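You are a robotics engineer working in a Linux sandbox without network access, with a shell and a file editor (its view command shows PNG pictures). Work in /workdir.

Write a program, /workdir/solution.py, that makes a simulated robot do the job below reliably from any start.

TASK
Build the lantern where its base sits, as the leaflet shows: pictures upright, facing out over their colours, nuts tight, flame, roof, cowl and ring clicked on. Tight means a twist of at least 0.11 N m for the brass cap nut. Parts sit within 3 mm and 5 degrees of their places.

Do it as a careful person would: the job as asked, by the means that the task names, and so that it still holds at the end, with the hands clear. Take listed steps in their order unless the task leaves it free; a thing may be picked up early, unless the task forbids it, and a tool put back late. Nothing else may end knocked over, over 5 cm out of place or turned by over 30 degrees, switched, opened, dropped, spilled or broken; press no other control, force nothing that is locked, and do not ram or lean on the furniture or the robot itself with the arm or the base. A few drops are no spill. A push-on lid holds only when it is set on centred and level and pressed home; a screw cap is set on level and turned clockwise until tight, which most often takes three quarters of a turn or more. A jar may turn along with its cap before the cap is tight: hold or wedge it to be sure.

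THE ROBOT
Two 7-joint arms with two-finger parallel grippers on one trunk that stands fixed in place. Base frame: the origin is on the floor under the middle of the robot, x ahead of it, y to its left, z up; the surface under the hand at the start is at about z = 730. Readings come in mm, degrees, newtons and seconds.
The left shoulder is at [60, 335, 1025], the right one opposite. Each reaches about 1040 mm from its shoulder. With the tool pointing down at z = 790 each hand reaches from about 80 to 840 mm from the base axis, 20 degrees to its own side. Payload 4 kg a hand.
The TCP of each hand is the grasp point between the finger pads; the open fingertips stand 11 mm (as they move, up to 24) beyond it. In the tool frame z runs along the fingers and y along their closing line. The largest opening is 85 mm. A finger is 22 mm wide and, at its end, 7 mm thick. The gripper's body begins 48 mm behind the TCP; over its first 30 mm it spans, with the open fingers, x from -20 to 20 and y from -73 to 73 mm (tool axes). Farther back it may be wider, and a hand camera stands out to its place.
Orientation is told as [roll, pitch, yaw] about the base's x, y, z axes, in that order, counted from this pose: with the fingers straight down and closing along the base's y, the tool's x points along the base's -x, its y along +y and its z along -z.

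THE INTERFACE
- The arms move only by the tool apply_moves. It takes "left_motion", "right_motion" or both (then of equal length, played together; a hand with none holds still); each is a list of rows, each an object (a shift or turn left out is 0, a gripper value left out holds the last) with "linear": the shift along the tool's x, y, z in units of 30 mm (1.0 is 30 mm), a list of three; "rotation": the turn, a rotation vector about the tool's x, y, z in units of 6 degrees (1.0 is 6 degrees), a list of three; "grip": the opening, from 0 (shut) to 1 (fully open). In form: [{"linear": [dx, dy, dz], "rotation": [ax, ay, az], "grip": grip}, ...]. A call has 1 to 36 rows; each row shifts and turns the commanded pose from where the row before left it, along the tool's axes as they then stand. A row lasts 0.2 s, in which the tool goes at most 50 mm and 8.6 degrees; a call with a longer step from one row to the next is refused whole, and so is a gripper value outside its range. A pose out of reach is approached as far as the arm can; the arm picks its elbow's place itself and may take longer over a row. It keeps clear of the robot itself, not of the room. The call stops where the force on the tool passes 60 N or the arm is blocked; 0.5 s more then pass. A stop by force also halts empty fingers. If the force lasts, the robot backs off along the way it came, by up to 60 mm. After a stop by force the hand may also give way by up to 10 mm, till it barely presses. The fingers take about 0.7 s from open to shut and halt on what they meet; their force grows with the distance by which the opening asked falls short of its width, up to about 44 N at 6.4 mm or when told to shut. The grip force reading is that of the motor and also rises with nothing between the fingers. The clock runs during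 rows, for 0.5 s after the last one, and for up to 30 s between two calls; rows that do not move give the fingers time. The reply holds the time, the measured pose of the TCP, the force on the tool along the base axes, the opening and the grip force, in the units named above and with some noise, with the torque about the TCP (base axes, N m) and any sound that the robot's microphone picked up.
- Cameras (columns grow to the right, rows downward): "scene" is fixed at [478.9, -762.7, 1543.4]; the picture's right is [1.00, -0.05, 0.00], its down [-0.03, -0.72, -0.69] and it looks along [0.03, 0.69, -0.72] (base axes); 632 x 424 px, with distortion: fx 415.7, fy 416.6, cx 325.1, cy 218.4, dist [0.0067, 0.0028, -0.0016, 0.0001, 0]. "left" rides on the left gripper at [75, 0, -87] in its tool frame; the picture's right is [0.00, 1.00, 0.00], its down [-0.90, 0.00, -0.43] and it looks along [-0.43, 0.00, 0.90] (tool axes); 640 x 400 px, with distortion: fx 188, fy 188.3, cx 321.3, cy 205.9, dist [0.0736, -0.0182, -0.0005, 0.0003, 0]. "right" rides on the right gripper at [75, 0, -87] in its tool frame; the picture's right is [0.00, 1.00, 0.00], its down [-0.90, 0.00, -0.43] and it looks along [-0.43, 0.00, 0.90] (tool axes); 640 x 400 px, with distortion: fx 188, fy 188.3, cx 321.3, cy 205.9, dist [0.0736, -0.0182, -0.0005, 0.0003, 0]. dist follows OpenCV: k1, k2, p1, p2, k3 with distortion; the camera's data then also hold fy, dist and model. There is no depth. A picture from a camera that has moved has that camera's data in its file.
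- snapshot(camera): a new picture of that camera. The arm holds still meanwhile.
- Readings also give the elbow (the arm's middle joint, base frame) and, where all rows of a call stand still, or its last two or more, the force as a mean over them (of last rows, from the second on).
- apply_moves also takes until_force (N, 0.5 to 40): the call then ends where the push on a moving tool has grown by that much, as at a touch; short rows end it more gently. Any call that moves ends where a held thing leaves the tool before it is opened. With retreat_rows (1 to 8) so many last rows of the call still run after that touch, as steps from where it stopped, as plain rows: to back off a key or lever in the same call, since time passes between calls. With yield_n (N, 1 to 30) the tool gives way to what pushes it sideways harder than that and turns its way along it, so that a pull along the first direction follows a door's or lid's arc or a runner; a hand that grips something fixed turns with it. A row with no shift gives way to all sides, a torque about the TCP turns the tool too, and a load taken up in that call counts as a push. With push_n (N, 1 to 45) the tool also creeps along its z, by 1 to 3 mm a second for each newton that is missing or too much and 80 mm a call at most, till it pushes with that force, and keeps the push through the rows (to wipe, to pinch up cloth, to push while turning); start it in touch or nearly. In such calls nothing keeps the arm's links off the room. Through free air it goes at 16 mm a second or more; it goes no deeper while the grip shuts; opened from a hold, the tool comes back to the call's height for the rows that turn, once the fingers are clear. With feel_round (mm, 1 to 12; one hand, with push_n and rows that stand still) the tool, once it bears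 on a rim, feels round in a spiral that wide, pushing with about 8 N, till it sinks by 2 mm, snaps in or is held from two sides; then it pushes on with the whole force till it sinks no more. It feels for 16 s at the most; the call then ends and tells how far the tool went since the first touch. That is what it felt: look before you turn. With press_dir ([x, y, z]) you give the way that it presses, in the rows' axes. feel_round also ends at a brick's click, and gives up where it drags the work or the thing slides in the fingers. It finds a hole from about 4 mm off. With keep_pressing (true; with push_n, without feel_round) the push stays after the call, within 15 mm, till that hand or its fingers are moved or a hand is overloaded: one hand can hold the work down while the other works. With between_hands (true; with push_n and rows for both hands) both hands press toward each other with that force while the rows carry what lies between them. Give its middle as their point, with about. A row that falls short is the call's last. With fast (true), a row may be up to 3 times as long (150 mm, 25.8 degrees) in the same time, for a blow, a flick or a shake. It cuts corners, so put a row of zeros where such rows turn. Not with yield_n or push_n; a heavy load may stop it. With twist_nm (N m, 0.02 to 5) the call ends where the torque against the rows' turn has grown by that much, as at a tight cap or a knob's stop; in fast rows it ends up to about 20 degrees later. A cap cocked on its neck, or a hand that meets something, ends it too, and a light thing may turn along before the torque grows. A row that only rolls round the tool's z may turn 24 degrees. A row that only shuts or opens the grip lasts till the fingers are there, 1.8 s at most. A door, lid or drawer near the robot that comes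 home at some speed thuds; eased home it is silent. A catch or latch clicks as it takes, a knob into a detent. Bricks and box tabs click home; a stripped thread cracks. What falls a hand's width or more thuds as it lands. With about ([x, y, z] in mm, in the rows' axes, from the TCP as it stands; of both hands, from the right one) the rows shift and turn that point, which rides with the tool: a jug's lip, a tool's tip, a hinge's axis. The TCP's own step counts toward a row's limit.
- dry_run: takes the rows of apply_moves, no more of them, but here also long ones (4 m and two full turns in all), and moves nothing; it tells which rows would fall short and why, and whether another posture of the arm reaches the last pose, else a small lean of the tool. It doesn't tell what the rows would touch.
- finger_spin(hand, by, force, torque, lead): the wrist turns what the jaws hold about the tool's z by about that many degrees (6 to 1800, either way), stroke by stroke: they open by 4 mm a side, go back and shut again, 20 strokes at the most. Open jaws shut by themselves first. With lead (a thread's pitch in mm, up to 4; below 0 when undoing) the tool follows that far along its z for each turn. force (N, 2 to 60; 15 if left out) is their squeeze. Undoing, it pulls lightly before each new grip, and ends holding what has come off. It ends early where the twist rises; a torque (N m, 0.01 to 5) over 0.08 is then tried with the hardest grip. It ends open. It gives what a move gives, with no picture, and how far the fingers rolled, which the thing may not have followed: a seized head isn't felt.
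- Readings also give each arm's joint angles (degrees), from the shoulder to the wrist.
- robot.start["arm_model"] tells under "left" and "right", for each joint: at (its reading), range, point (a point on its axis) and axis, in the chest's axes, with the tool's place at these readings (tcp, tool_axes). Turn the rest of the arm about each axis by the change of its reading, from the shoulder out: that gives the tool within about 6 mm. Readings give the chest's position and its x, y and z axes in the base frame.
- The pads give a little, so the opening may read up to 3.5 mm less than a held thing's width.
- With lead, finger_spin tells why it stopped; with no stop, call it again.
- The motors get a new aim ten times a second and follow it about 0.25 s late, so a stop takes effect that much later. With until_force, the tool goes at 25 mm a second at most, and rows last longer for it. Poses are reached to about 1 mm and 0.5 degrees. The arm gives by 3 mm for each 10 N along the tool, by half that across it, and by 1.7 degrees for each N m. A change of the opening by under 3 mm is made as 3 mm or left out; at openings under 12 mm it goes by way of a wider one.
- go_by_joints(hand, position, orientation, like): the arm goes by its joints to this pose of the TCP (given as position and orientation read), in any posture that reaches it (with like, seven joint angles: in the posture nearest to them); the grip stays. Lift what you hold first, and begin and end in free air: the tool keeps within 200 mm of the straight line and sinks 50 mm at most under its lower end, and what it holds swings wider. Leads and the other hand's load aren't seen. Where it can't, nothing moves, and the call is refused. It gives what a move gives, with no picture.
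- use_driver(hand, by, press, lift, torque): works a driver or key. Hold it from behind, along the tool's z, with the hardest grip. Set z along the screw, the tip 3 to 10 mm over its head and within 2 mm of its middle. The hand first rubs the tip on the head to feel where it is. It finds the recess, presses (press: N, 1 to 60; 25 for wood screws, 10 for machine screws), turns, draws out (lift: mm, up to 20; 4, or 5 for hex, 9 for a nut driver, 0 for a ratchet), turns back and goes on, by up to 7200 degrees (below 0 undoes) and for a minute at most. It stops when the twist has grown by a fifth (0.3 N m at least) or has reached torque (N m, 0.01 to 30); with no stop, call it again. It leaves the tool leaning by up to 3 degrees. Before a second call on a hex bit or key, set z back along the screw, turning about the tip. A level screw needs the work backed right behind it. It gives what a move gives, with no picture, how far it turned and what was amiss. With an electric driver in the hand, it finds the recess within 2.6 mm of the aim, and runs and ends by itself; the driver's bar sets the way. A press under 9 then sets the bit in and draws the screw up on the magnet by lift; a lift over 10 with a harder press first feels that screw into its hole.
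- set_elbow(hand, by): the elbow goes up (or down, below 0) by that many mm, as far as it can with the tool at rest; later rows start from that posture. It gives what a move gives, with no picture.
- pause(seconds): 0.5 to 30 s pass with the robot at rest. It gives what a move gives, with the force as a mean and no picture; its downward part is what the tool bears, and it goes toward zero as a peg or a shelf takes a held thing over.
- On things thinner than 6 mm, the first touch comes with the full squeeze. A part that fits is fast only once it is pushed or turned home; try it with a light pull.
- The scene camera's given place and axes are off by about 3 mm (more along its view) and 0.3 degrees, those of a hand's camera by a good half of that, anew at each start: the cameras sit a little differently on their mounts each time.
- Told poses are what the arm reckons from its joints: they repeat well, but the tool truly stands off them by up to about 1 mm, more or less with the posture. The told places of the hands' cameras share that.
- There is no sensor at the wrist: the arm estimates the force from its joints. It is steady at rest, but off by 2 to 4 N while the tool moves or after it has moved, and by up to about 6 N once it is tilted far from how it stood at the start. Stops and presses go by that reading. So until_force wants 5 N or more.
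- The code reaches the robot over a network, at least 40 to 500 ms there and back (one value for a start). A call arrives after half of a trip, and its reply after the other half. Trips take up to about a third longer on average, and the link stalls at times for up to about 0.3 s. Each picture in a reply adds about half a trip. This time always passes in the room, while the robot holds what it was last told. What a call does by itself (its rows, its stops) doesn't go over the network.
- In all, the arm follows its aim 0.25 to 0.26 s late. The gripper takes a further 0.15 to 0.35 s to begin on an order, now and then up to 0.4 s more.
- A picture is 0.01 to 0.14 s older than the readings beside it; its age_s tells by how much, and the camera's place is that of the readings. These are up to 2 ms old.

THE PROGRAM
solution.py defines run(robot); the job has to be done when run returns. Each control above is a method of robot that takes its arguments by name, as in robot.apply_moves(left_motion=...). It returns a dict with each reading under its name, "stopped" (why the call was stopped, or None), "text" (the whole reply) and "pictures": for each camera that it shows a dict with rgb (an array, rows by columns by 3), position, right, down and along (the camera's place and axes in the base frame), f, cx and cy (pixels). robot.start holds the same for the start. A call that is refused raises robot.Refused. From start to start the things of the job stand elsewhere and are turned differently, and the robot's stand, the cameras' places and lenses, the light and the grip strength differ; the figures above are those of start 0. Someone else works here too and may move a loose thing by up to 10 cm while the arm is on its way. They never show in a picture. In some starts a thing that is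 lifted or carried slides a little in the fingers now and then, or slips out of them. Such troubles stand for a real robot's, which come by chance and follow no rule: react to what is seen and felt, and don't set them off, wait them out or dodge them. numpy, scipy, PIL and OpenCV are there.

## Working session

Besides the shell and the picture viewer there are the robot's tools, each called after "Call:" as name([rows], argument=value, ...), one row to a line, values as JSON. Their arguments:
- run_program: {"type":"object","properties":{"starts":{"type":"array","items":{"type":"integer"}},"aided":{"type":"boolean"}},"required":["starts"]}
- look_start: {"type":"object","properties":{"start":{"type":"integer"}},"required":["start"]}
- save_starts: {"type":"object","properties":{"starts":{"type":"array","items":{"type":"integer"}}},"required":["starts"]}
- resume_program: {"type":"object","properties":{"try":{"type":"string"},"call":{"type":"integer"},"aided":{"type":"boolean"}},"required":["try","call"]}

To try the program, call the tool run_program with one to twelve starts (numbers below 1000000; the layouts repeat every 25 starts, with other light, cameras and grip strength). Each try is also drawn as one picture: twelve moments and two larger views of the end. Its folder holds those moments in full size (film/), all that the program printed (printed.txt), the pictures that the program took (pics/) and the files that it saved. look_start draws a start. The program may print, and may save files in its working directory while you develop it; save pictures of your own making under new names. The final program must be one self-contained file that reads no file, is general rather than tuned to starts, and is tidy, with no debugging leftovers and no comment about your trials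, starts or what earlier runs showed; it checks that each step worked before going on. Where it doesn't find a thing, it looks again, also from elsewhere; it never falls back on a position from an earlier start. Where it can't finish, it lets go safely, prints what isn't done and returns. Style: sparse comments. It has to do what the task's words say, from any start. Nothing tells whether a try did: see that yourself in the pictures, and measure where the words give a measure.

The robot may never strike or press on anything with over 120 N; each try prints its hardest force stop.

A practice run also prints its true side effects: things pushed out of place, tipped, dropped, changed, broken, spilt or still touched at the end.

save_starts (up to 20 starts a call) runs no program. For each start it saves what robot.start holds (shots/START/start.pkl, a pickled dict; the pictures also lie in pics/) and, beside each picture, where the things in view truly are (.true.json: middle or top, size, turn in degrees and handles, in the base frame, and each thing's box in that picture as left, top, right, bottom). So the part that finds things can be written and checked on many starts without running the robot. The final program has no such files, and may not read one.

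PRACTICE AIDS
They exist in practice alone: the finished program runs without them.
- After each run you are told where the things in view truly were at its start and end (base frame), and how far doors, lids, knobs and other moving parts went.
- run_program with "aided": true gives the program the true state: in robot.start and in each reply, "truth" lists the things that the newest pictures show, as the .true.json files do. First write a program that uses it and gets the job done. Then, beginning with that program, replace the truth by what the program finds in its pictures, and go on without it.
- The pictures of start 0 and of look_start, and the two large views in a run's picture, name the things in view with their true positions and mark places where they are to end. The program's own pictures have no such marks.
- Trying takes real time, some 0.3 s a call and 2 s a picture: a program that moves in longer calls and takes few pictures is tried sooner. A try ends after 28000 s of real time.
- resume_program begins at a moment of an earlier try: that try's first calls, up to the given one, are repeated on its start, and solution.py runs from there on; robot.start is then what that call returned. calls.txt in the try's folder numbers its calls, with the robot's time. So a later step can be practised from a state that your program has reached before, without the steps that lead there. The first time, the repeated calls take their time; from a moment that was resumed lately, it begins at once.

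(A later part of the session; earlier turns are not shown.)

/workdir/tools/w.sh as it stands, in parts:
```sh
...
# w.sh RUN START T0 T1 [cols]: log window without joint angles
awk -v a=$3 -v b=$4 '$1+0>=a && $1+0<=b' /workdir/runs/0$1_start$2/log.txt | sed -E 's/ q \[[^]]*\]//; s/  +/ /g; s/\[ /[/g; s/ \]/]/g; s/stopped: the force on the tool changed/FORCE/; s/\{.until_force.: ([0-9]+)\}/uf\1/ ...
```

Call:
run_program(starts=[100,101,102,105,108,112,115,118,121,122,123,124], aided=true)

```text
start 100: the program ran to its end; ended at 2394 s after 1080 calls; force stops 0; side effects: none; picture: runs/016_start100/film.png
truly, at the start (base frame, mm): candle cup middle [473.0, -390.0, 750.0], turned 27.0 degrees; candle body middle [605.0, -315.0, 759.0], turned 180.0 degrees; battery middle [612.0, -425.0, 743.0], turned 1.0 degrees; grooved post middle [760.0, 310.0, 802.0], turned -90.0 degrees; grooved post middle [760.0, 250.0, 802.0], turned -90.0 degrees; grooved post middle [760.0, 190.0, 802.0], turned -90.0 degrees; grooved post middle [760.0, 130.0, 802.0], turned -90.0 degrees; leaf panel middle [665.0, 280.0, 797.0], turned -90.0 degrees; sun panel middle [560.0, 165.0, 797.0], turned -90.0 degrees; wave panel middle [560.0, 280.0, 797.0], turned -90.0 degrees; flower panel middle [665.0, 165.0, 797.0], turned -90.0 degrees; top frame middle [715.0, -310.0, 755.0], turned -90.0 degrees; flame top middle [500.0, -310.0, 758.0], turned 18.0 degrees; brass cap nut middle [821.0, 60.0, 740.0], turned -74.0 degrees; brass cap nut middle [515.0, 256.0, 749.0], turned -169.0 degrees; brass cap nut middle [473.0, 157.0, 749.0], turned 22.0 degrees
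truly, at the end (base frame, mm): grooved post middle [605.0, 30.0, 814.0], turned -92.0 degrees; grooved post middle [606.0, -80.0, 814.0], turned 179.0 degrees; grooved post middle [715.0, -80.0, 814.0], turned -89.0 degrees; leaf panel middle [606.0, -24.0, 817.0], turned -89.0 degrees; sun panel middle [661.0, -80.0, 817.0], turned 0.0 degrees; top frame middle [661.0, -25.0, 881.0], turned -90.0 degrees; brass cap nut middle [821.0, 60.0, 740.0], turned -74.0 degrees; brass cap nut middle [605.0, 30.0, 895.0], turned -94.0 degrees; brass cap nut middle [716.0, -79.0, 895.0], turned 96.0 degrees; brass cap nut middle [715.0, 31.0, 895.0], turned 54.0 degrees; lantern roof middle [661.0, -25.0, 913.0], turned -167.0 degrees; chimney cowl middle [661.0, -25.0, 953.0], turned -152.0 degrees; carrying ring middle [661.0, -25.0, 986.0], turned 90.0 degrees; box of coloured card middle [495.0, -830.0, 769.0], turned 180.0 degrees; stapler arm middle [248.0, -850.0, 798.0], turned to -0.0 degrees (shut 0.0, open 9.0)
truly, parts that move: stapler arm turns from 0 (shut) to 9 (open) degrees: -0 at the start, -0 to -0 on the way, -0 at the end
GAVE UP cap nut

start 101: the program ran to its end; ended at 2905 s after 1109 calls; force stops 0; side effects: none; picture: runs/016_start101/film.png
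truly, at the start (base frame, mm): candle cup middle [582.0, -347.0, 750.0], turned -84.0 degrees; candle body middle [732.0, -551.0, 750.0], turned 51.0 degrees; battery middle [536.0, -528.0, 743.0], turned 3.0 degrees; grooved post middle [760.0, 210.0, 802.0], turned -90.0 degrees; grooved post middle [760.0, 150.0, 802.0], turned -90.0 degrees; grooved post middle [760.0, 90.0, 802.0], turned -90.0 degrees; grooved post middle [760.0, 30.0, 802.0], turned -90.0 degrees; leaf panel middle [665.0, 180.0, 797.0], turned -90.0 degrees; sun panel middle [560.0, 65.0, 797.0], turned -90.0 degrees; wave panel middle [560.0, 180.0, 797.0], turned -90.0 degrees; flower panel middle [665.0, 65.0, 797.0], turned -90.0 degrees; top frame middle [715.0, -410.0, 755.0], turned -90.0 degrees; flame top middle [487.0, -393.0, 758.0], turned -98.0 degrees; brass cap nut middle [529.0, 153.0, 749.0], turned 117.0 degrees; brass cap nut middle [762.0, -159.0, 749.0], turned 170.0 degrees; brass cap nut middle [479.0, -150.0, 749.0], turned -6.0 degrees
truly, at the end (base frame, mm): grooved post middle [606.0, -69.0, 814.0], turned 180.0 degrees; grooved post middle [606.0, -180.0, 814.0], turned -90.0 degrees; grooved post middle [716.0, -181.0, 814.0], turned -90.0 degrees; leaf panel middle [606.0, -125.0, 817.0], turned -90.0 degrees; sun panel middle [660.0, -179.0, 817.0], turned -1.0 degrees; top frame middle [661.0, -125.0, 881.0], turned -91.0 degrees; brass cap nut middle [716.0, -70.0, 895.0], turned -38.0 degrees; brass cap nut middle [715.0, -180.0, 895.0], turned -96.0 degrees; brass cap nut middle [606.0, -70.0, 895.0], turned 89.0 degrees; brass cap nut middle [605.0, -180.0, 895.0], turned 133.0 degrees; lantern roof middle [661.0, -125.0, 913.0], turned -170.0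 degrees; chimney cowl middle [661.0, -125.0, 953.0], turned -171.0 degrees; carrying ring middle [661.0, -125.0, 986.0], turned 90.0 degrees

start 102: the program ran to its end; ended at 2657 s after 1149 calls; force stops 0; side effects: none; picture: runs/016_start102/film.png
truly, at the start (base frame, mm): candle cup middle [454.0, -247.0, 749.0], turned 164.0 degrees; candle body middle [518.0, -341.0, 759.0], turned 114.0 degrees; battery middle [740.0, -404.0, 755.0], turned -80.0 degrees; grooved post middle [760.0, 360.0, 802.0], turned -90.0 degrees; grooved post middle [760.0, 300.0, 802.0], turned -90.0 degrees; grooved post middle [760.0, 240.0, 802.0], turned -90.0 degrees; grooved post middle [760.0, 180.0, 802.0], turned -90.0 degrees; leaf panel middle [665.0, 330.0, 797.0], turned -90.0 degrees; sun panel middle [560.0, 215.0, 797.0], turned -90.0 degrees; wave panel middle [560.0, 330.0, 797.0], turned -90.0 degrees; flower panel middle [665.0, 215.0, 797.0], turned -90.0 degrees; top frame middle [715.0, -260.0, 755.0], turned -90.0 degrees; flame top middle [527.0, -204.0, 758.0], turned 56.0 degrees; brass cap nut middle [486.0, -2.0, 749.0], turned 40.0 degrees; brass cap nut middle [474.0, 55.0, 749.0], turned 44.0 degrees; brass cap nut middle [523.0, 232.0, 749.0], turned -148.0 degrees
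truly, at the end (base frame, mm): grooved post middle [605.0, 80.0, 814.0], turned -90.0 degrees; grooved post middle [605.0, -30.0, 814.0], turned 180.0 degrees; grooved post middle [715.0, 80.0, 814.0], turned -90.0 degrees; grooved post middle [715.0, -31.0, 814.0], turned -90.0 degrees; leaf panel middle [606.0, 26.0, 817.0], turned -90.0 degrees; sun panel middle [661.0, -30.0, 817.0], turned 0.0 degrees; top frame middle [660.0, 26.0, 881.0], turned -90.0 degrees; brass cap nut middle [715.0, 80.0, 895.0], turned 123.0 degrees; brass cap nut middle [605.0, -30.0, 895.0], turned 133.0 degrees; brass cap nut middle [605.0, 80.0, 895.0], turned -64.0 degrees; brass cap nut middle [715.0, -30.0, 895.0], turned -122.0 degrees; lantern roof middle [660.0, 26.0, 913.0], turned -169.0 degrees; chimney cowl middle [660.0, 26.0, 953.0], turned 40.0 degrees; carrying ring middle [660.0, 26.0, 986.0], turned 90.0 degrees; box of coloured card middle [495.0, -780.0, 769.0], turned -180.0 degrees; stapler arm middle [249.0, -800.0, 798.0], turned to -0.0 degrees (shut 0.0, open 9.0)
truly, parts that move: stapler arm turns from 0 (shut) to 9 (open) degrees: -0 at the start, -0 to -0 on the way, -0 at the end
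GAVE UP flower panel

start 105: the program ran to its end; ended at 2324 s after 1103 calls; force stops 0; side effects: none; picture: runs/016_start105/film.png
truly, at the start (base frame, mm): candle cup middle [627.0, -89.0, 750.0], turned -179.0 degrees; candle body middle [606.0, -411.0, 750.0], turned -41.0 degrees; battery middle [583.0, -332.0, 764.0], turned 110.0 degrees; grooved post middle [760.0, 360.0, 802.0], turned -90.0 degrees; grooved post middle [760.0, 300.0, 802.0], turned -90.0 degrees; grooved post middle [760.0, 240.0, 802.0], turned -90.0 degrees; grooved post middle [760.0, 180.0, 802.0], turned -90.0 degrees; leaf panel middle [665.0, 330.0, 797.0], turned -90.0 degrees; sun panel middle [560.0, 215.0, 797.0], turned -90.0 degrees; wave panel middle [560.0, 330.0, 797.0], turned -90.0 degrees; flower panel middle [665.0, 215.0, 797.0], turned -90.0 degrees; top frame middle [715.0, -260.0, 755.0], turned -90.0 degrees; flame top middle [475.0, -324.0, 758.0], turned -50.0 degrees; brass cap nut middle [468.0, 180.0, 749.0], turned -35.0 degrees; brass cap nut middle [516.0, 149.0, 749.0], turned 77.0 degrees; brass cap nut middle [483.0, 330.0, 749.0], turned 25.0 degrees
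truly, at the end (base frame, mm): candle cup middle [662.0, 24.0, 762.0], turned -166.0 degrees; grooved post middle [606.0, 80.0, 814.0], turned -90.0 degrees; grooved post middle [606.0, -31.0, 814.0], turned 180.0 degrees; grooved post middle [716.0, 80.0, 814.0], turned -91.0 degrees; grooved post middle [716.0, -30.0, 814.0], turned -89.0 degrees; leaf panel middle [605.0, 24.0, 817.0], turned -90.0 degrees; sun panel middle [484.0, 228.0, 751.0], turned -87.0 degrees; wave panel middle [716.0, 25.0, 817.0], turned 90.0 degrees; flower panel middle [661.0, 80.0, 817.0], turned -180.0 degrees; top frame middle [660.0, 26.0, 881.0], turned -90.0 degrees; flame top middle [662.0, 24.0, 819.0], turned -96.0 degrees; brass cap nut middle [468.0, 180.0, 749.0], turned -35.0 degrees; brass cap nut middle [716.0, 80.0, 895.0], turned 102.0 degrees; brass cap nut middle [716.0, -30.0, 895.0], turned -173.0 degrees; brass cap nut middle [447.0, -174.0, 743.0], turned 85.0 degrees; lantern roof middle [740.0, -125.0, 773.0], turned 180.0 degrees
GAVE UP sun panel
GAVE UP cap nut
GUARD

start 108: the program ran to its end; ended at 2754 s after 1195 calls; force stops 0; side effects: none; picture: runs/016_start108/film.png
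truly, at the start (base frame, mm): candle cup middle [606.0, -280.0, 750.0], turned -90.0 degrees; candle body middle [630.0, -478.0, 749.0], turned -173.0 degrees; battery middle [686.0, -564.0, 755.0], turned 125.0 degrees; grooved post middle [760.0, 260.0, 802.0], turned -90.0 degrees; grooved post middle [760.0, 200.0, 802.0], turned -90.0 degrees; grooved post middle [760.0, 140.0, 802.0], turned -90.0 degrees; grooved post middle [760.0, 80.0, 802.0], turned -90.0 degrees; leaf panel middle [665.0, 230.0, 797.0], turned -90.0 degrees; sun panel middle [560.0, 115.0, 797.0], turned -90.0 degrees; wave panel middle [560.0, 230.0, 797.0], turned -90.0 degrees; flower panel middle [665.0, 115.0, 797.0], turned -90.0 degrees; top frame middle [715.0, -360.0, 755.0], turned -90.0 degrees; flame top middle [576.0, -340.0, 758.0], turned 56.0 degrees; brass cap nut middle [448.0, -118.0, 743.0], turned -69.0 degrees; brass cap nut middle [480.0, -15.0, 749.0], turned -85.0 degrees; brass cap nut middle [491.0, 114.0, 749.0], turned 114.0 degrees
truly, at the end (base frame, mm): grooved post middle [605.0, -20.0, 814.0], turned -90.0 degrees; grooved post middle [606.0, -130.0, 814.0], turned -178.0 degrees; grooved post middle [715.0, -19.0, 814.0], turned -90.0 degrees; leaf panel middle [605.0, -75.0, 817.0], turned -89.0 degrees; sun panel middle [661.0, -129.0, 817.0], turned 0.0 degrees; flower panel middle [659.0, -20.0, 817.0], turned -180.0 degrees; top frame middle [660.0, -74.0, 881.0], turned -90.0 degrees; brass cap nut middle [605.0, -20.0, 895.0], turned -51.0 degrees; brass cap nut middle [716.0, -130.0, 895.0], turned 13.0 degrees; brass cap nut middle [715.0, -20.0, 895.0], turned -96.0 degrees; brass cap nut middle [606.0, -130.0, 895.0], turned -12.0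 degrees; lantern roof middle [660.0, -74.0, 913.0], turned -168.0 degrees; chimney cowl middle [660.0, -74.0, 953.0], turned -165.0 degrees; carrying ring middle [660.0, -74.0, 986.0], turned 90.0 degrees; box of coloured card middle [495.0, -880.0, 769.0], turned 180.0 degrees

start 112: the program ran to its end; ended at 3052 s after 1245 calls; force stops 0; side effects: none; picture: runs/016_start112/film.png
truly, at the start (base frame, mm): candle cup middle [465.0, -190.0, 750.0], turned -55.0 degrees; candle body middle [596.0, -464.0, 750.0], turned -152.0 degrees; battery middle [562.0, -431.0, 743.0], turned -1.0 degrees; grooved post middle [760.0, 310.0, 802.0], turned -90.0 degrees; grooved post middle [760.0, 250.0, 802.0], turned -90.0 degrees; grooved post middle [760.0, 190.0, 802.0], turned -90.0 degrees; grooved post middle [760.0, 130.0, 802.0], turned -90.0 degrees; leaf panel middle [665.0, 280.0, 797.0], turned -90.0 degrees; sun panel middle [560.0, 165.0, 797.0], turned -90.0 degrees; wave panel middle [560.0, 280.0, 797.0], turned -90.0 degrees; flower panel middle [665.0, 165.0, 797.0], turned -90.0 degrees; top frame middle [715.0, -310.0, 755.0], turned -90.0 degrees; flame top middle [535.0, -254.0, 758.0], turned 94.0 degrees; brass cap nut middle [756.0, 75.0, 749.0], turned 176.0 degrees; brass cap nut middle [444.0, -314.0, 740.0], turned -58.0 degrees; brass cap nut middle [520.0, -115.0, 749.0], turned -28.0 degrees
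truly, at the end (base frame, mm): grooved post middle [605.0, 30.0, 814.0], turned -90.0 degrees; grooved post middle [606.0, -80.0, 814.0], turned -180.0 degrees; grooved post middle [715.0, 31.0, 814.0], turned -90.0 degrees; sun panel middle [662.0, -79.0, 817.0], turned 0.0 degrees; flower panel middle [661.0, 30.0, 817.0], turned -180.0 degrees; top frame middle [659.0, -24.0, 881.0], turned -90.0 degrees; brass cap nut middle [715.0, 30.0, 895.0], turned -69.0 degrees; brass cap nut middle [605.0, 30.0, 895.0], turned 45.0 degrees; brass cap nut middle [715.0, -80.0, 895.0], turned 128.0 degrees; brass cap nut middle [605.0, -80.0, 895.0], turned -96.0 degrees; lantern roof middle [659.0, -24.0, 913.0], turned -170.0 degrees; chimney cowl middle [659.0, -24.0, 953.0], turned -27.0 degrees; carrying ring middle [659.0, -24.0, 986.0], turned 90.0 degrees; box of coloured card middle [495.0, -830.0, 769.0], turned 180.0 degrees; stapler arm middle [248.0, -850.0, 798.0], turned to -0.0 degrees (shut 0.0, open 9.0)
truly, parts that move: stapler arm turns from 0 (shut) to 9 (open) degrees: -0 at the start, -0 to -0 on the way, -0 at the end

start 115: the program ran to its end; ended at 2513 s after 1059 calls; force stops 0; side effects: none; picture: runs/016_start115/film.png
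truly, at the start (base frame, mm): candle cup middle [479.0, -229.0, 750.0], turned -76.0 degrees; candle body middle [508.0, -461.0, 750.0], turned -114.0 degrees; battery middle [515.0, -344.0, 764.0], turned -55.0 degrees; grooved post middle [760.0, 310.0, 802.0], turned -90.0 degrees; grooved post middle [760.0, 250.0, 802.0], turned -90.0 degrees; grooved post middle [760.0, 190.0, 802.0], turned -90.0 degrees; grooved post middle [760.0, 130.0, 802.0], turned -90.0 degrees; leaf panel middle [665.0, 280.0, 797.0], turned -90.0 degrees; sun panel middle [560.0, 165.0, 797.0], turned -90.0 degrees; wave panel middle [560.0, 280.0, 797.0], turned -90.0 degrees; flower panel middle [665.0, 165.0, 797.0], turned -90.0 degrees; top frame middle [715.0, -310.0, 755.0], turned -90.0 degrees; flame top middle [482.0, -153.0, 758.0], turned 36.0 degrees; brass cap nut middle [524.0, 306.0, 749.0], turned -86.0 degrees; brass cap nut middle [641.0, -180.0, 749.0], turned 166.0 degrees; brass cap nut middle [522.0, 256.0, 749.0], turned -158.0 degrees
truly, at the end (base frame, mm): grooved post middle [605.0, 30.0, 814.0], turned -90.0 degrees; grooved post middle [606.0, -80.0, 814.0], turned -180.0 degrees; grooved post middle [715.0, 30.0, 814.0], turned -90.0 degrees; leaf panel middle [605.0, -24.0, 817.0], turned -89.0 degrees; sun panel middle [662.0, -79.0, 817.0], turned 1.0 degrees; flower panel middle [660.0, 30.0, 817.0], turned -180.0 degrees; top frame middle [660.0, -24.0, 881.0], turned -90.0 degrees; brass cap nut middle [606.0, -79.0, 895.0], turned 102.0 degrees; brass cap nut middle [716.0, -79.0, 895.0], turned -70.0 degrees; brass cap nut middle [606.0, 31.0, 895.0], turned -85.0 degrees; brass cap nut middle [716.0, 31.0, 895.0], turned 152.0 degrees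; lantern roof middle [660.0, -24.0, 913.0], turned -170.0 degrees; chimney cowl middle [660.0, -24.0, 953.0], turned -169.0 degrees; carrying ring middle [660.0, -24.0, 986.0], turned -90.0 degrees; box of coloured card middle [495.0, -830.0, 769.0], turned -180.0 degrees; stapler arm middle [249.0, -850.0, 798.0], turned to -0.0 degrees (shut 0.0, open 9.0)
truly, parts that move: stapler arm turns from 0 (shut) to 9 (open) degrees: -0 at the start, -0 to -0 on the way, -0 at the end

start 118: the program ran to its end; ended at 2979 s after 1237 calls; force stops 0; side effects: none; picture: runs/016_start118/film.png
truly, at the start (base frame, mm): candle cup middle [455.0, -245.0, 749.0], turned 81.0 degrees; candle body middle [558.0, -338.0, 759.0], turned -113.0 degrees; battery middle [648.0, -493.0, 755.0], turned 53.0 degrees; grooved post middle [760.0, 310.0, 802.0], turned -90.0 degrees; grooved post middle [760.0, 250.0, 802.0], turned -90.0 degrees; grooved post middle [760.0, 190.0, 802.0], turned -90.0 degrees; grooved post middle [760.0, 130.0, 802.0], turned -90.0 degrees; leaf panel middle [665.0, 280.0, 797.0], turned -90.0 degrees; sun panel middle [560.0, 165.0, 797.0], turned -90.0 degrees; wave panel middle [560.0, 280.0, 797.0], turned -90.0 degrees; flower panel middle [665.0, 165.0, 797.0], turned -90.0 degrees; top frame middle [715.0, -310.0, 755.0], turned -90.0 degrees; flame top middle [540.0, -201.0, 758.0], turned 2.0 degrees; brass cap nut middle [448.0, 84.0, 740.0], turned -81.0 degrees; brass cap nut middle [475.0, 253.0, 749.0], turned 25.0 degrees; brass cap nut middle [481.0, -156.0, 749.0], turned 39.0 degrees
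truly, at the end (base frame, mm): grooved post middle [604.0, 29.0, 814.0], turned -89.0 degrees; grooved post middle [605.0, -81.0, 814.0], turned -180.0 degrees; grooved post middle [715.0, 30.0, 814.0], turned -90.0 degrees; leaf panel middle [604.0, -26.0, 817.0], turned -90.0 degrees; sun panel middle [659.0, -81.0, 817.0], turned 1.0 degrees; flower panel middle [660.0, 29.0, 817.0], turned -180.0 degrees; top frame middle [660.0, -24.0, 881.0], turned -89.0 degrees; brass cap nut middle [604.0, 30.0, 895.0], turned -63.0 degrees; brass cap nut middle [714.0, 31.0, 895.0], turned 56.0 degrees; brass cap nut middle [605.0, -80.0, 895.0], turned 134.0 degrees; brass cap nut middle [715.0, -79.0, 895.0], turned -30.0 degrees; lantern roof middle [660.0, -24.0, 913.0], turned -168.0 degrees; chimney cowl middle [660.0, -24.0, 953.0], turned 157.0 degrees; carrying ring middle [660.0, -24.0, 986.0], turned 90.0 degrees; box of coloured card middle [495.0, -830.0, 769.0], turned -180.0 degrees; stapler arm middle [249.0, -850.0, 798.0], turned to -0.0 degrees (shut 0.0, open 9.0)
truly, parts that move: stapler arm turns from 0 (shut) to 9 (open) degrees: -0 at the start, -0 to -0 on the way, -0 at the end

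start 121: the program ran to its end; ended at 2988 s after 1176 calls; force stops 0; side effects: none; picture: runs/016_start121/film.png
truly, at the start (base frame, mm): candle cup middle [605.0, -240.0, 750.0], turned 180.0 degrees; candle body middle [522.0, -304.0, 759.0], turned -160.0 degrees; battery middle [515.0, -440.0, 755.0], turned -165.0 degrees; grooved post middle [760.0, 310.0, 802.0], turned -90.0 degrees; grooved post middle [760.0, 250.0, 802.0], turned -90.0 degrees; grooved post middle [760.0, 190.0, 802.0], turned -90.0 degrees; grooved post middle [760.0, 130.0, 802.0], turned -90.0 degrees; leaf panel middle [665.0, 280.0, 797.0], turned -90.0 degrees; sun panel middle [560.0, 165.0, 797.0], turned -90.0 degrees; wave panel middle [560.0, 280.0, 797.0], turned -90.0 degrees; flower panel middle [665.0, 165.0, 797.0], turned -90.0 degrees; top frame middle [715.0, -310.0, 755.0], turned -90.0 degrees; flame top middle [511.0, -109.0, 758.0], turned 30.0 degrees; brass cap nut middle [797.0, 11.0, 749.0], turned -133.0 degrees; brass cap nut middle [495.0, 16.0, 749.0], turned -35.0 degrees; brass cap nut middle [507.0, 75.0, 749.0], turned -95.0 degrees
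truly, at the end (base frame, mm): grooved post middle [604.0, 29.0, 814.0], turned -90.0 degrees; grooved post middle [605.0, -81.0, 814.0], turned 179.0 degrees; grooved post middle [714.0, 30.0, 814.0], turned -90.0 degrees; sun panel middle [661.0, -81.0, 817.0], turned 1.0 degrees; flower panel middle [659.0, 29.0, 817.0], turned -179.0 degrees; top frame middle [660.0, -24.0, 881.0], turned -90.0 degrees; brass cap nut middle [605.0, -80.0, 895.0], turned 22.0 degrees; brass cap nut middle [715.0, 30.0, 895.0], turned 29.0 degrees; brass cap nut middle [605.0, 30.0, 895.0], turned 1.0 degrees; brass cap nut middle [715.0, -80.0, 895.0], turned 172.0 degrees; lantern roof middle [660.0, -24.0, 913.0], turned -168.0 degrees; chimney cowl middle [660.0, -24.0, 953.0], turned 146.0 degrees; carrying ring middle [660.0, -24.0, 986.0], turned 90.0 degrees; box of coloured card middle [495.0, -830.0, 769.0], turned 180.0 degrees; stapler arm middle [248.0, -850.0, 798.0], turned to -0.0 degrees (shut 0.0, open 9.0)
truly, parts that move: stapler arm turns from 0 (shut) to 9 (open) degrees: -0 at the start, -0 to -0 on the way, -0 at the end

start 122: the program ran to its end; ended at 3035 s after 1179 calls; force stops 0; side effects: none; picture: runs/016_start122/film.png
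truly, at the start (base frame, mm): candle cup middle [604.0, -104.0, 750.0], turned 75.0 degrees; candle body middle [582.0, -235.0, 759.0], turned 164.0 degrees; battery middle [565.0, -339.0, 755.0], turned 89.0 degrees; grooved post middle [760.0, 410.0, 802.0], turned -90.0 degrees; grooved post middle [760.0, 350.0, 802.0], turned -90.0 degrees; grooved post middle [760.0, 290.0, 802.0], turned -90.0 degrees; grooved post middle [760.0, 230.0, 802.0], turned -90.0 degrees; leaf panel middle [665.0, 380.0, 797.0], turned -90.0 degrees; sun panel middle [560.0, 265.0, 797.0], turned -90.0 degrees; wave panel middle [560.0, 380.0, 797.0], turned -90.0 degrees; flower panel middle [665.0, 265.0, 797.0], turned -90.0 degrees; top frame middle [715.0, -210.0, 755.0], turned -90.0 degrees; flame top middle [510.0, -142.0, 758.0], turned -71.0 degrees; brass cap nut middle [503.0, -28.0, 749.0], turned 27.0 degrees; brass cap nut middle [447.0, -60.0, 743.0], turned 39.0 degrees; brass cap nut middle [780.0, 66.0, 749.0], turned -110.0 degrees
truly, at the end (base frame, mm): grooved post middle [605.0, 129.0, 814.0], turned -90.0 degrees; grooved post middle [604.0, 20.0, 814.0], turned -90.0 degrees; grooved post middle [715.0, 19.0, 814.0], turned -90.0 degrees; leaf panel middle [605.0, 74.0, 817.0], turned -90.0 degrees; sun panel middle [659.0, 20.0, 817.0], turned 0.0 degrees; top frame middle [660.0, 75.0, 881.0], turned -91.0 degrees; brass cap nut middle [715.0, 129.0, 895.0], turned 145.0 degrees; brass cap nut middle [605.0, 129.0, 895.0], turned 38.0 degrees; brass cap nut middle [714.0, 19.0, 895.0], turned -14.0 degrees; brass cap nut middle [604.0, 19.0, 895.0], turned -142.0 degrees; lantern roof middle [660.0, 75.0, 913.0], turned -160.0 degrees; chimney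 cowl middle [660.0, 75.0, 953.0], turned -173.0 degrees; carrying ring middle [660.0, 75.0, 986.0], turned 90.0 degrees; box of coloured card middle [495.0, -730.0, 769.0], turned -180.0 degrees; stapler arm middle [249.0, -750.0, 798.0], turned to -0.0 degrees (shut 0.0, open 9.0); stapler middle [250.0, -750.0, 773.0], turned -172.0 degrees
truly, parts that move: stapler arm turns from 0 (shut) to 9 (open) degrees: -0 at the start, -0 to -0 on the way, -0 at the end

start 123: the program ran to its end; ended at 2464 s after 1031 calls; force stops 0; side effects: none; picture: runs/016_start123/film.png
truly, at the start (base frame, mm): candle cup middle [469.0, -405.0, 750.0], turned 75.0 degrees; candle body middle [684.0, -551.0, 750.0], turned 70.0 degrees; battery middle [592.0, -462.0, 764.0], turned -20.0 degrees; grooved post middle [760.0, 210.0, 802.0], turned -90.0 degrees; grooved post middle [760.0, 150.0, 802.0], turned -90.0 degrees; grooved post middle [760.0, 90.0, 802.0], turned -90.0 degrees; grooved post middle [760.0, 30.0, 802.0], turned -90.0 degrees; leaf panel middle [665.0, 180.0, 797.0], turned -90.0 degrees; sun panel middle [560.0, 65.0, 797.0], turned -90.0 degrees; wave panel middle [560.0, 180.0, 797.0], turned -90.0 degrees; flower panel middle [665.0, 65.0, 797.0], turned -90.0 degrees; top frame middle [715.0, -410.0, 755.0], turned -90.0 degrees; flame top middle [643.0, -244.0, 758.0], turned -101.0 degrees; brass cap nut middle [555.0, -239.0, 749.0], turned 167.0 degrees; brass cap nut middle [483.0, -307.0, 749.0], turned 86.0 degrees; brass cap nut middle [488.0, -14.0, 749.0], turned -35.0 degrees
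truly, at the end (base frame, mm): grooved post middle [605.0, -70.0, 814.0], turned 180.0 degrees; grooved post middle [605.0, -179.0, 814.0], turned -90.0 degrees; grooved post middle [715.0, -70.0, 814.0], turned -89.0 degrees; leaf panel middle [605.0, -125.0, 817.0], turned -90.0 degrees; sun panel middle [660.0, -180.0, 817.0], turned 0.0 degrees; flower panel middle [661.0, -71.0, 817.0], turned 180.0 degrees; top frame middle [660.0, -125.0, 881.0], turned -90.0 degrees; brass cap nut middle [715.0, -70.0, 895.0], turned -146.0 degrees; brass cap nut middle [714.0, -180.0, 895.0], turned 85.0 degrees; brass cap nut middle [605.0, -69.0, 895.0], turned 46.0 degrees; brass cap nut middle [604.0, -179.0, 895.0], turned -131.0 degrees; lantern roof middle [660.0, -125.0, 913.0], turned -170.0 degrees; chimney cowl middle [660.0, -125.0, 953.0], turned 159.0 degrees; carrying ring middle [660.0, -125.0, 986.0], turned 90.0 degrees

start 124: the program ran to its end; ended at 2652 s after 1085 calls; force stops 0; side effects: none; picture: runs/016_start124/film.png
truly, at the start (base frame, mm): candle cup middle [486.0, -392.0, 750.0], turned 102.0 degrees; candle body middle [671.0, -434.0, 750.0], turned 152.0 degrees; battery middle [533.0, -330.0, 764.0], turned -46.0 degrees; grooved post middle [760.0, 310.0, 802.0], turned -90.0 degrees; grooved post middle [760.0, 250.0, 802.0], turned -90.0 degrees; grooved post middle [760.0, 190.0, 802.0], turned -90.0 degrees; grooved post middle [760.0, 130.0, 802.0], turned -90.0 degrees; leaf panel middle [665.0, 280.0, 797.0], turned -90.0 degrees; sun panel middle [560.0, 165.0, 797.0], turned -90.0 degrees; wave panel middle [560.0, 280.0, 797.0], turned -90.0 degrees; flower panel middle [665.0, 165.0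, 797.0], turned -90.0 degrees; top frame middle [715.0, -310.0, 755.0], turned -90.0 degrees; flame top middle [527.0, -96.0, 758.0], turned -165.0 degrees; brass cap nut middle [494.0, 204.0, 749.0], turned 167.0 degrees; brass cap nut middle [762.0, -46.0, 749.0], turned -143.0 degrees; brass cap nut middle [562.0, -48.0, 749.0], turned 99.0 degrees
truly, at the end (base frame, mm): grooved post middle [733.0, 185.0, 749.0], turned -172.0 degrees; grooved post middle [605.0, -80.0, 814.0], turned -179.0 degrees; grooved post middle [715.0, 31.0, 814.0], turned -90.0 degrees; sun panel middle [661.0, -80.0, 817.0], turned 0.0 degrees; flower panel middle [660.0, 30.0, 817.0], turned -179.0 degrees; top frame middle [660.0, -25.0, 881.0], turned -90.0 degrees; brass cap nut middle [605.0, -80.0, 895.0], turned -72.0 degrees; brass cap nut middle [715.0, -80.0, 895.0], turned -22.0 degrees; brass cap nut middle [715.0, 30.0, 895.0], turned -100.0 degrees; brass cap nut middle [605.0, 30.0, 895.0], turned -44.0 degrees; lantern roof middle [660.0, -25.0, 913.0], turned -170.0 degrees; chimney cowl middle [660.0, -25.0, 953.0], turned -168.0 degrees; carrying ring middle [660.0, -25.0, 986.0], turned -90.0 degrees; box of coloured card middle [495.0, -830.0, 769.0], turned 180.0 degrees; stapler arm middle [248.0, -850.0, 798.0], turned to -0.0 degrees (shut 0.0, open 9.0)
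truly, parts that move: stapler arm turns from 0 (shut) to 9 (open) degrees: -0 at the start, -0 to -0 on the way, -0 at the end
GAVE UP post
```

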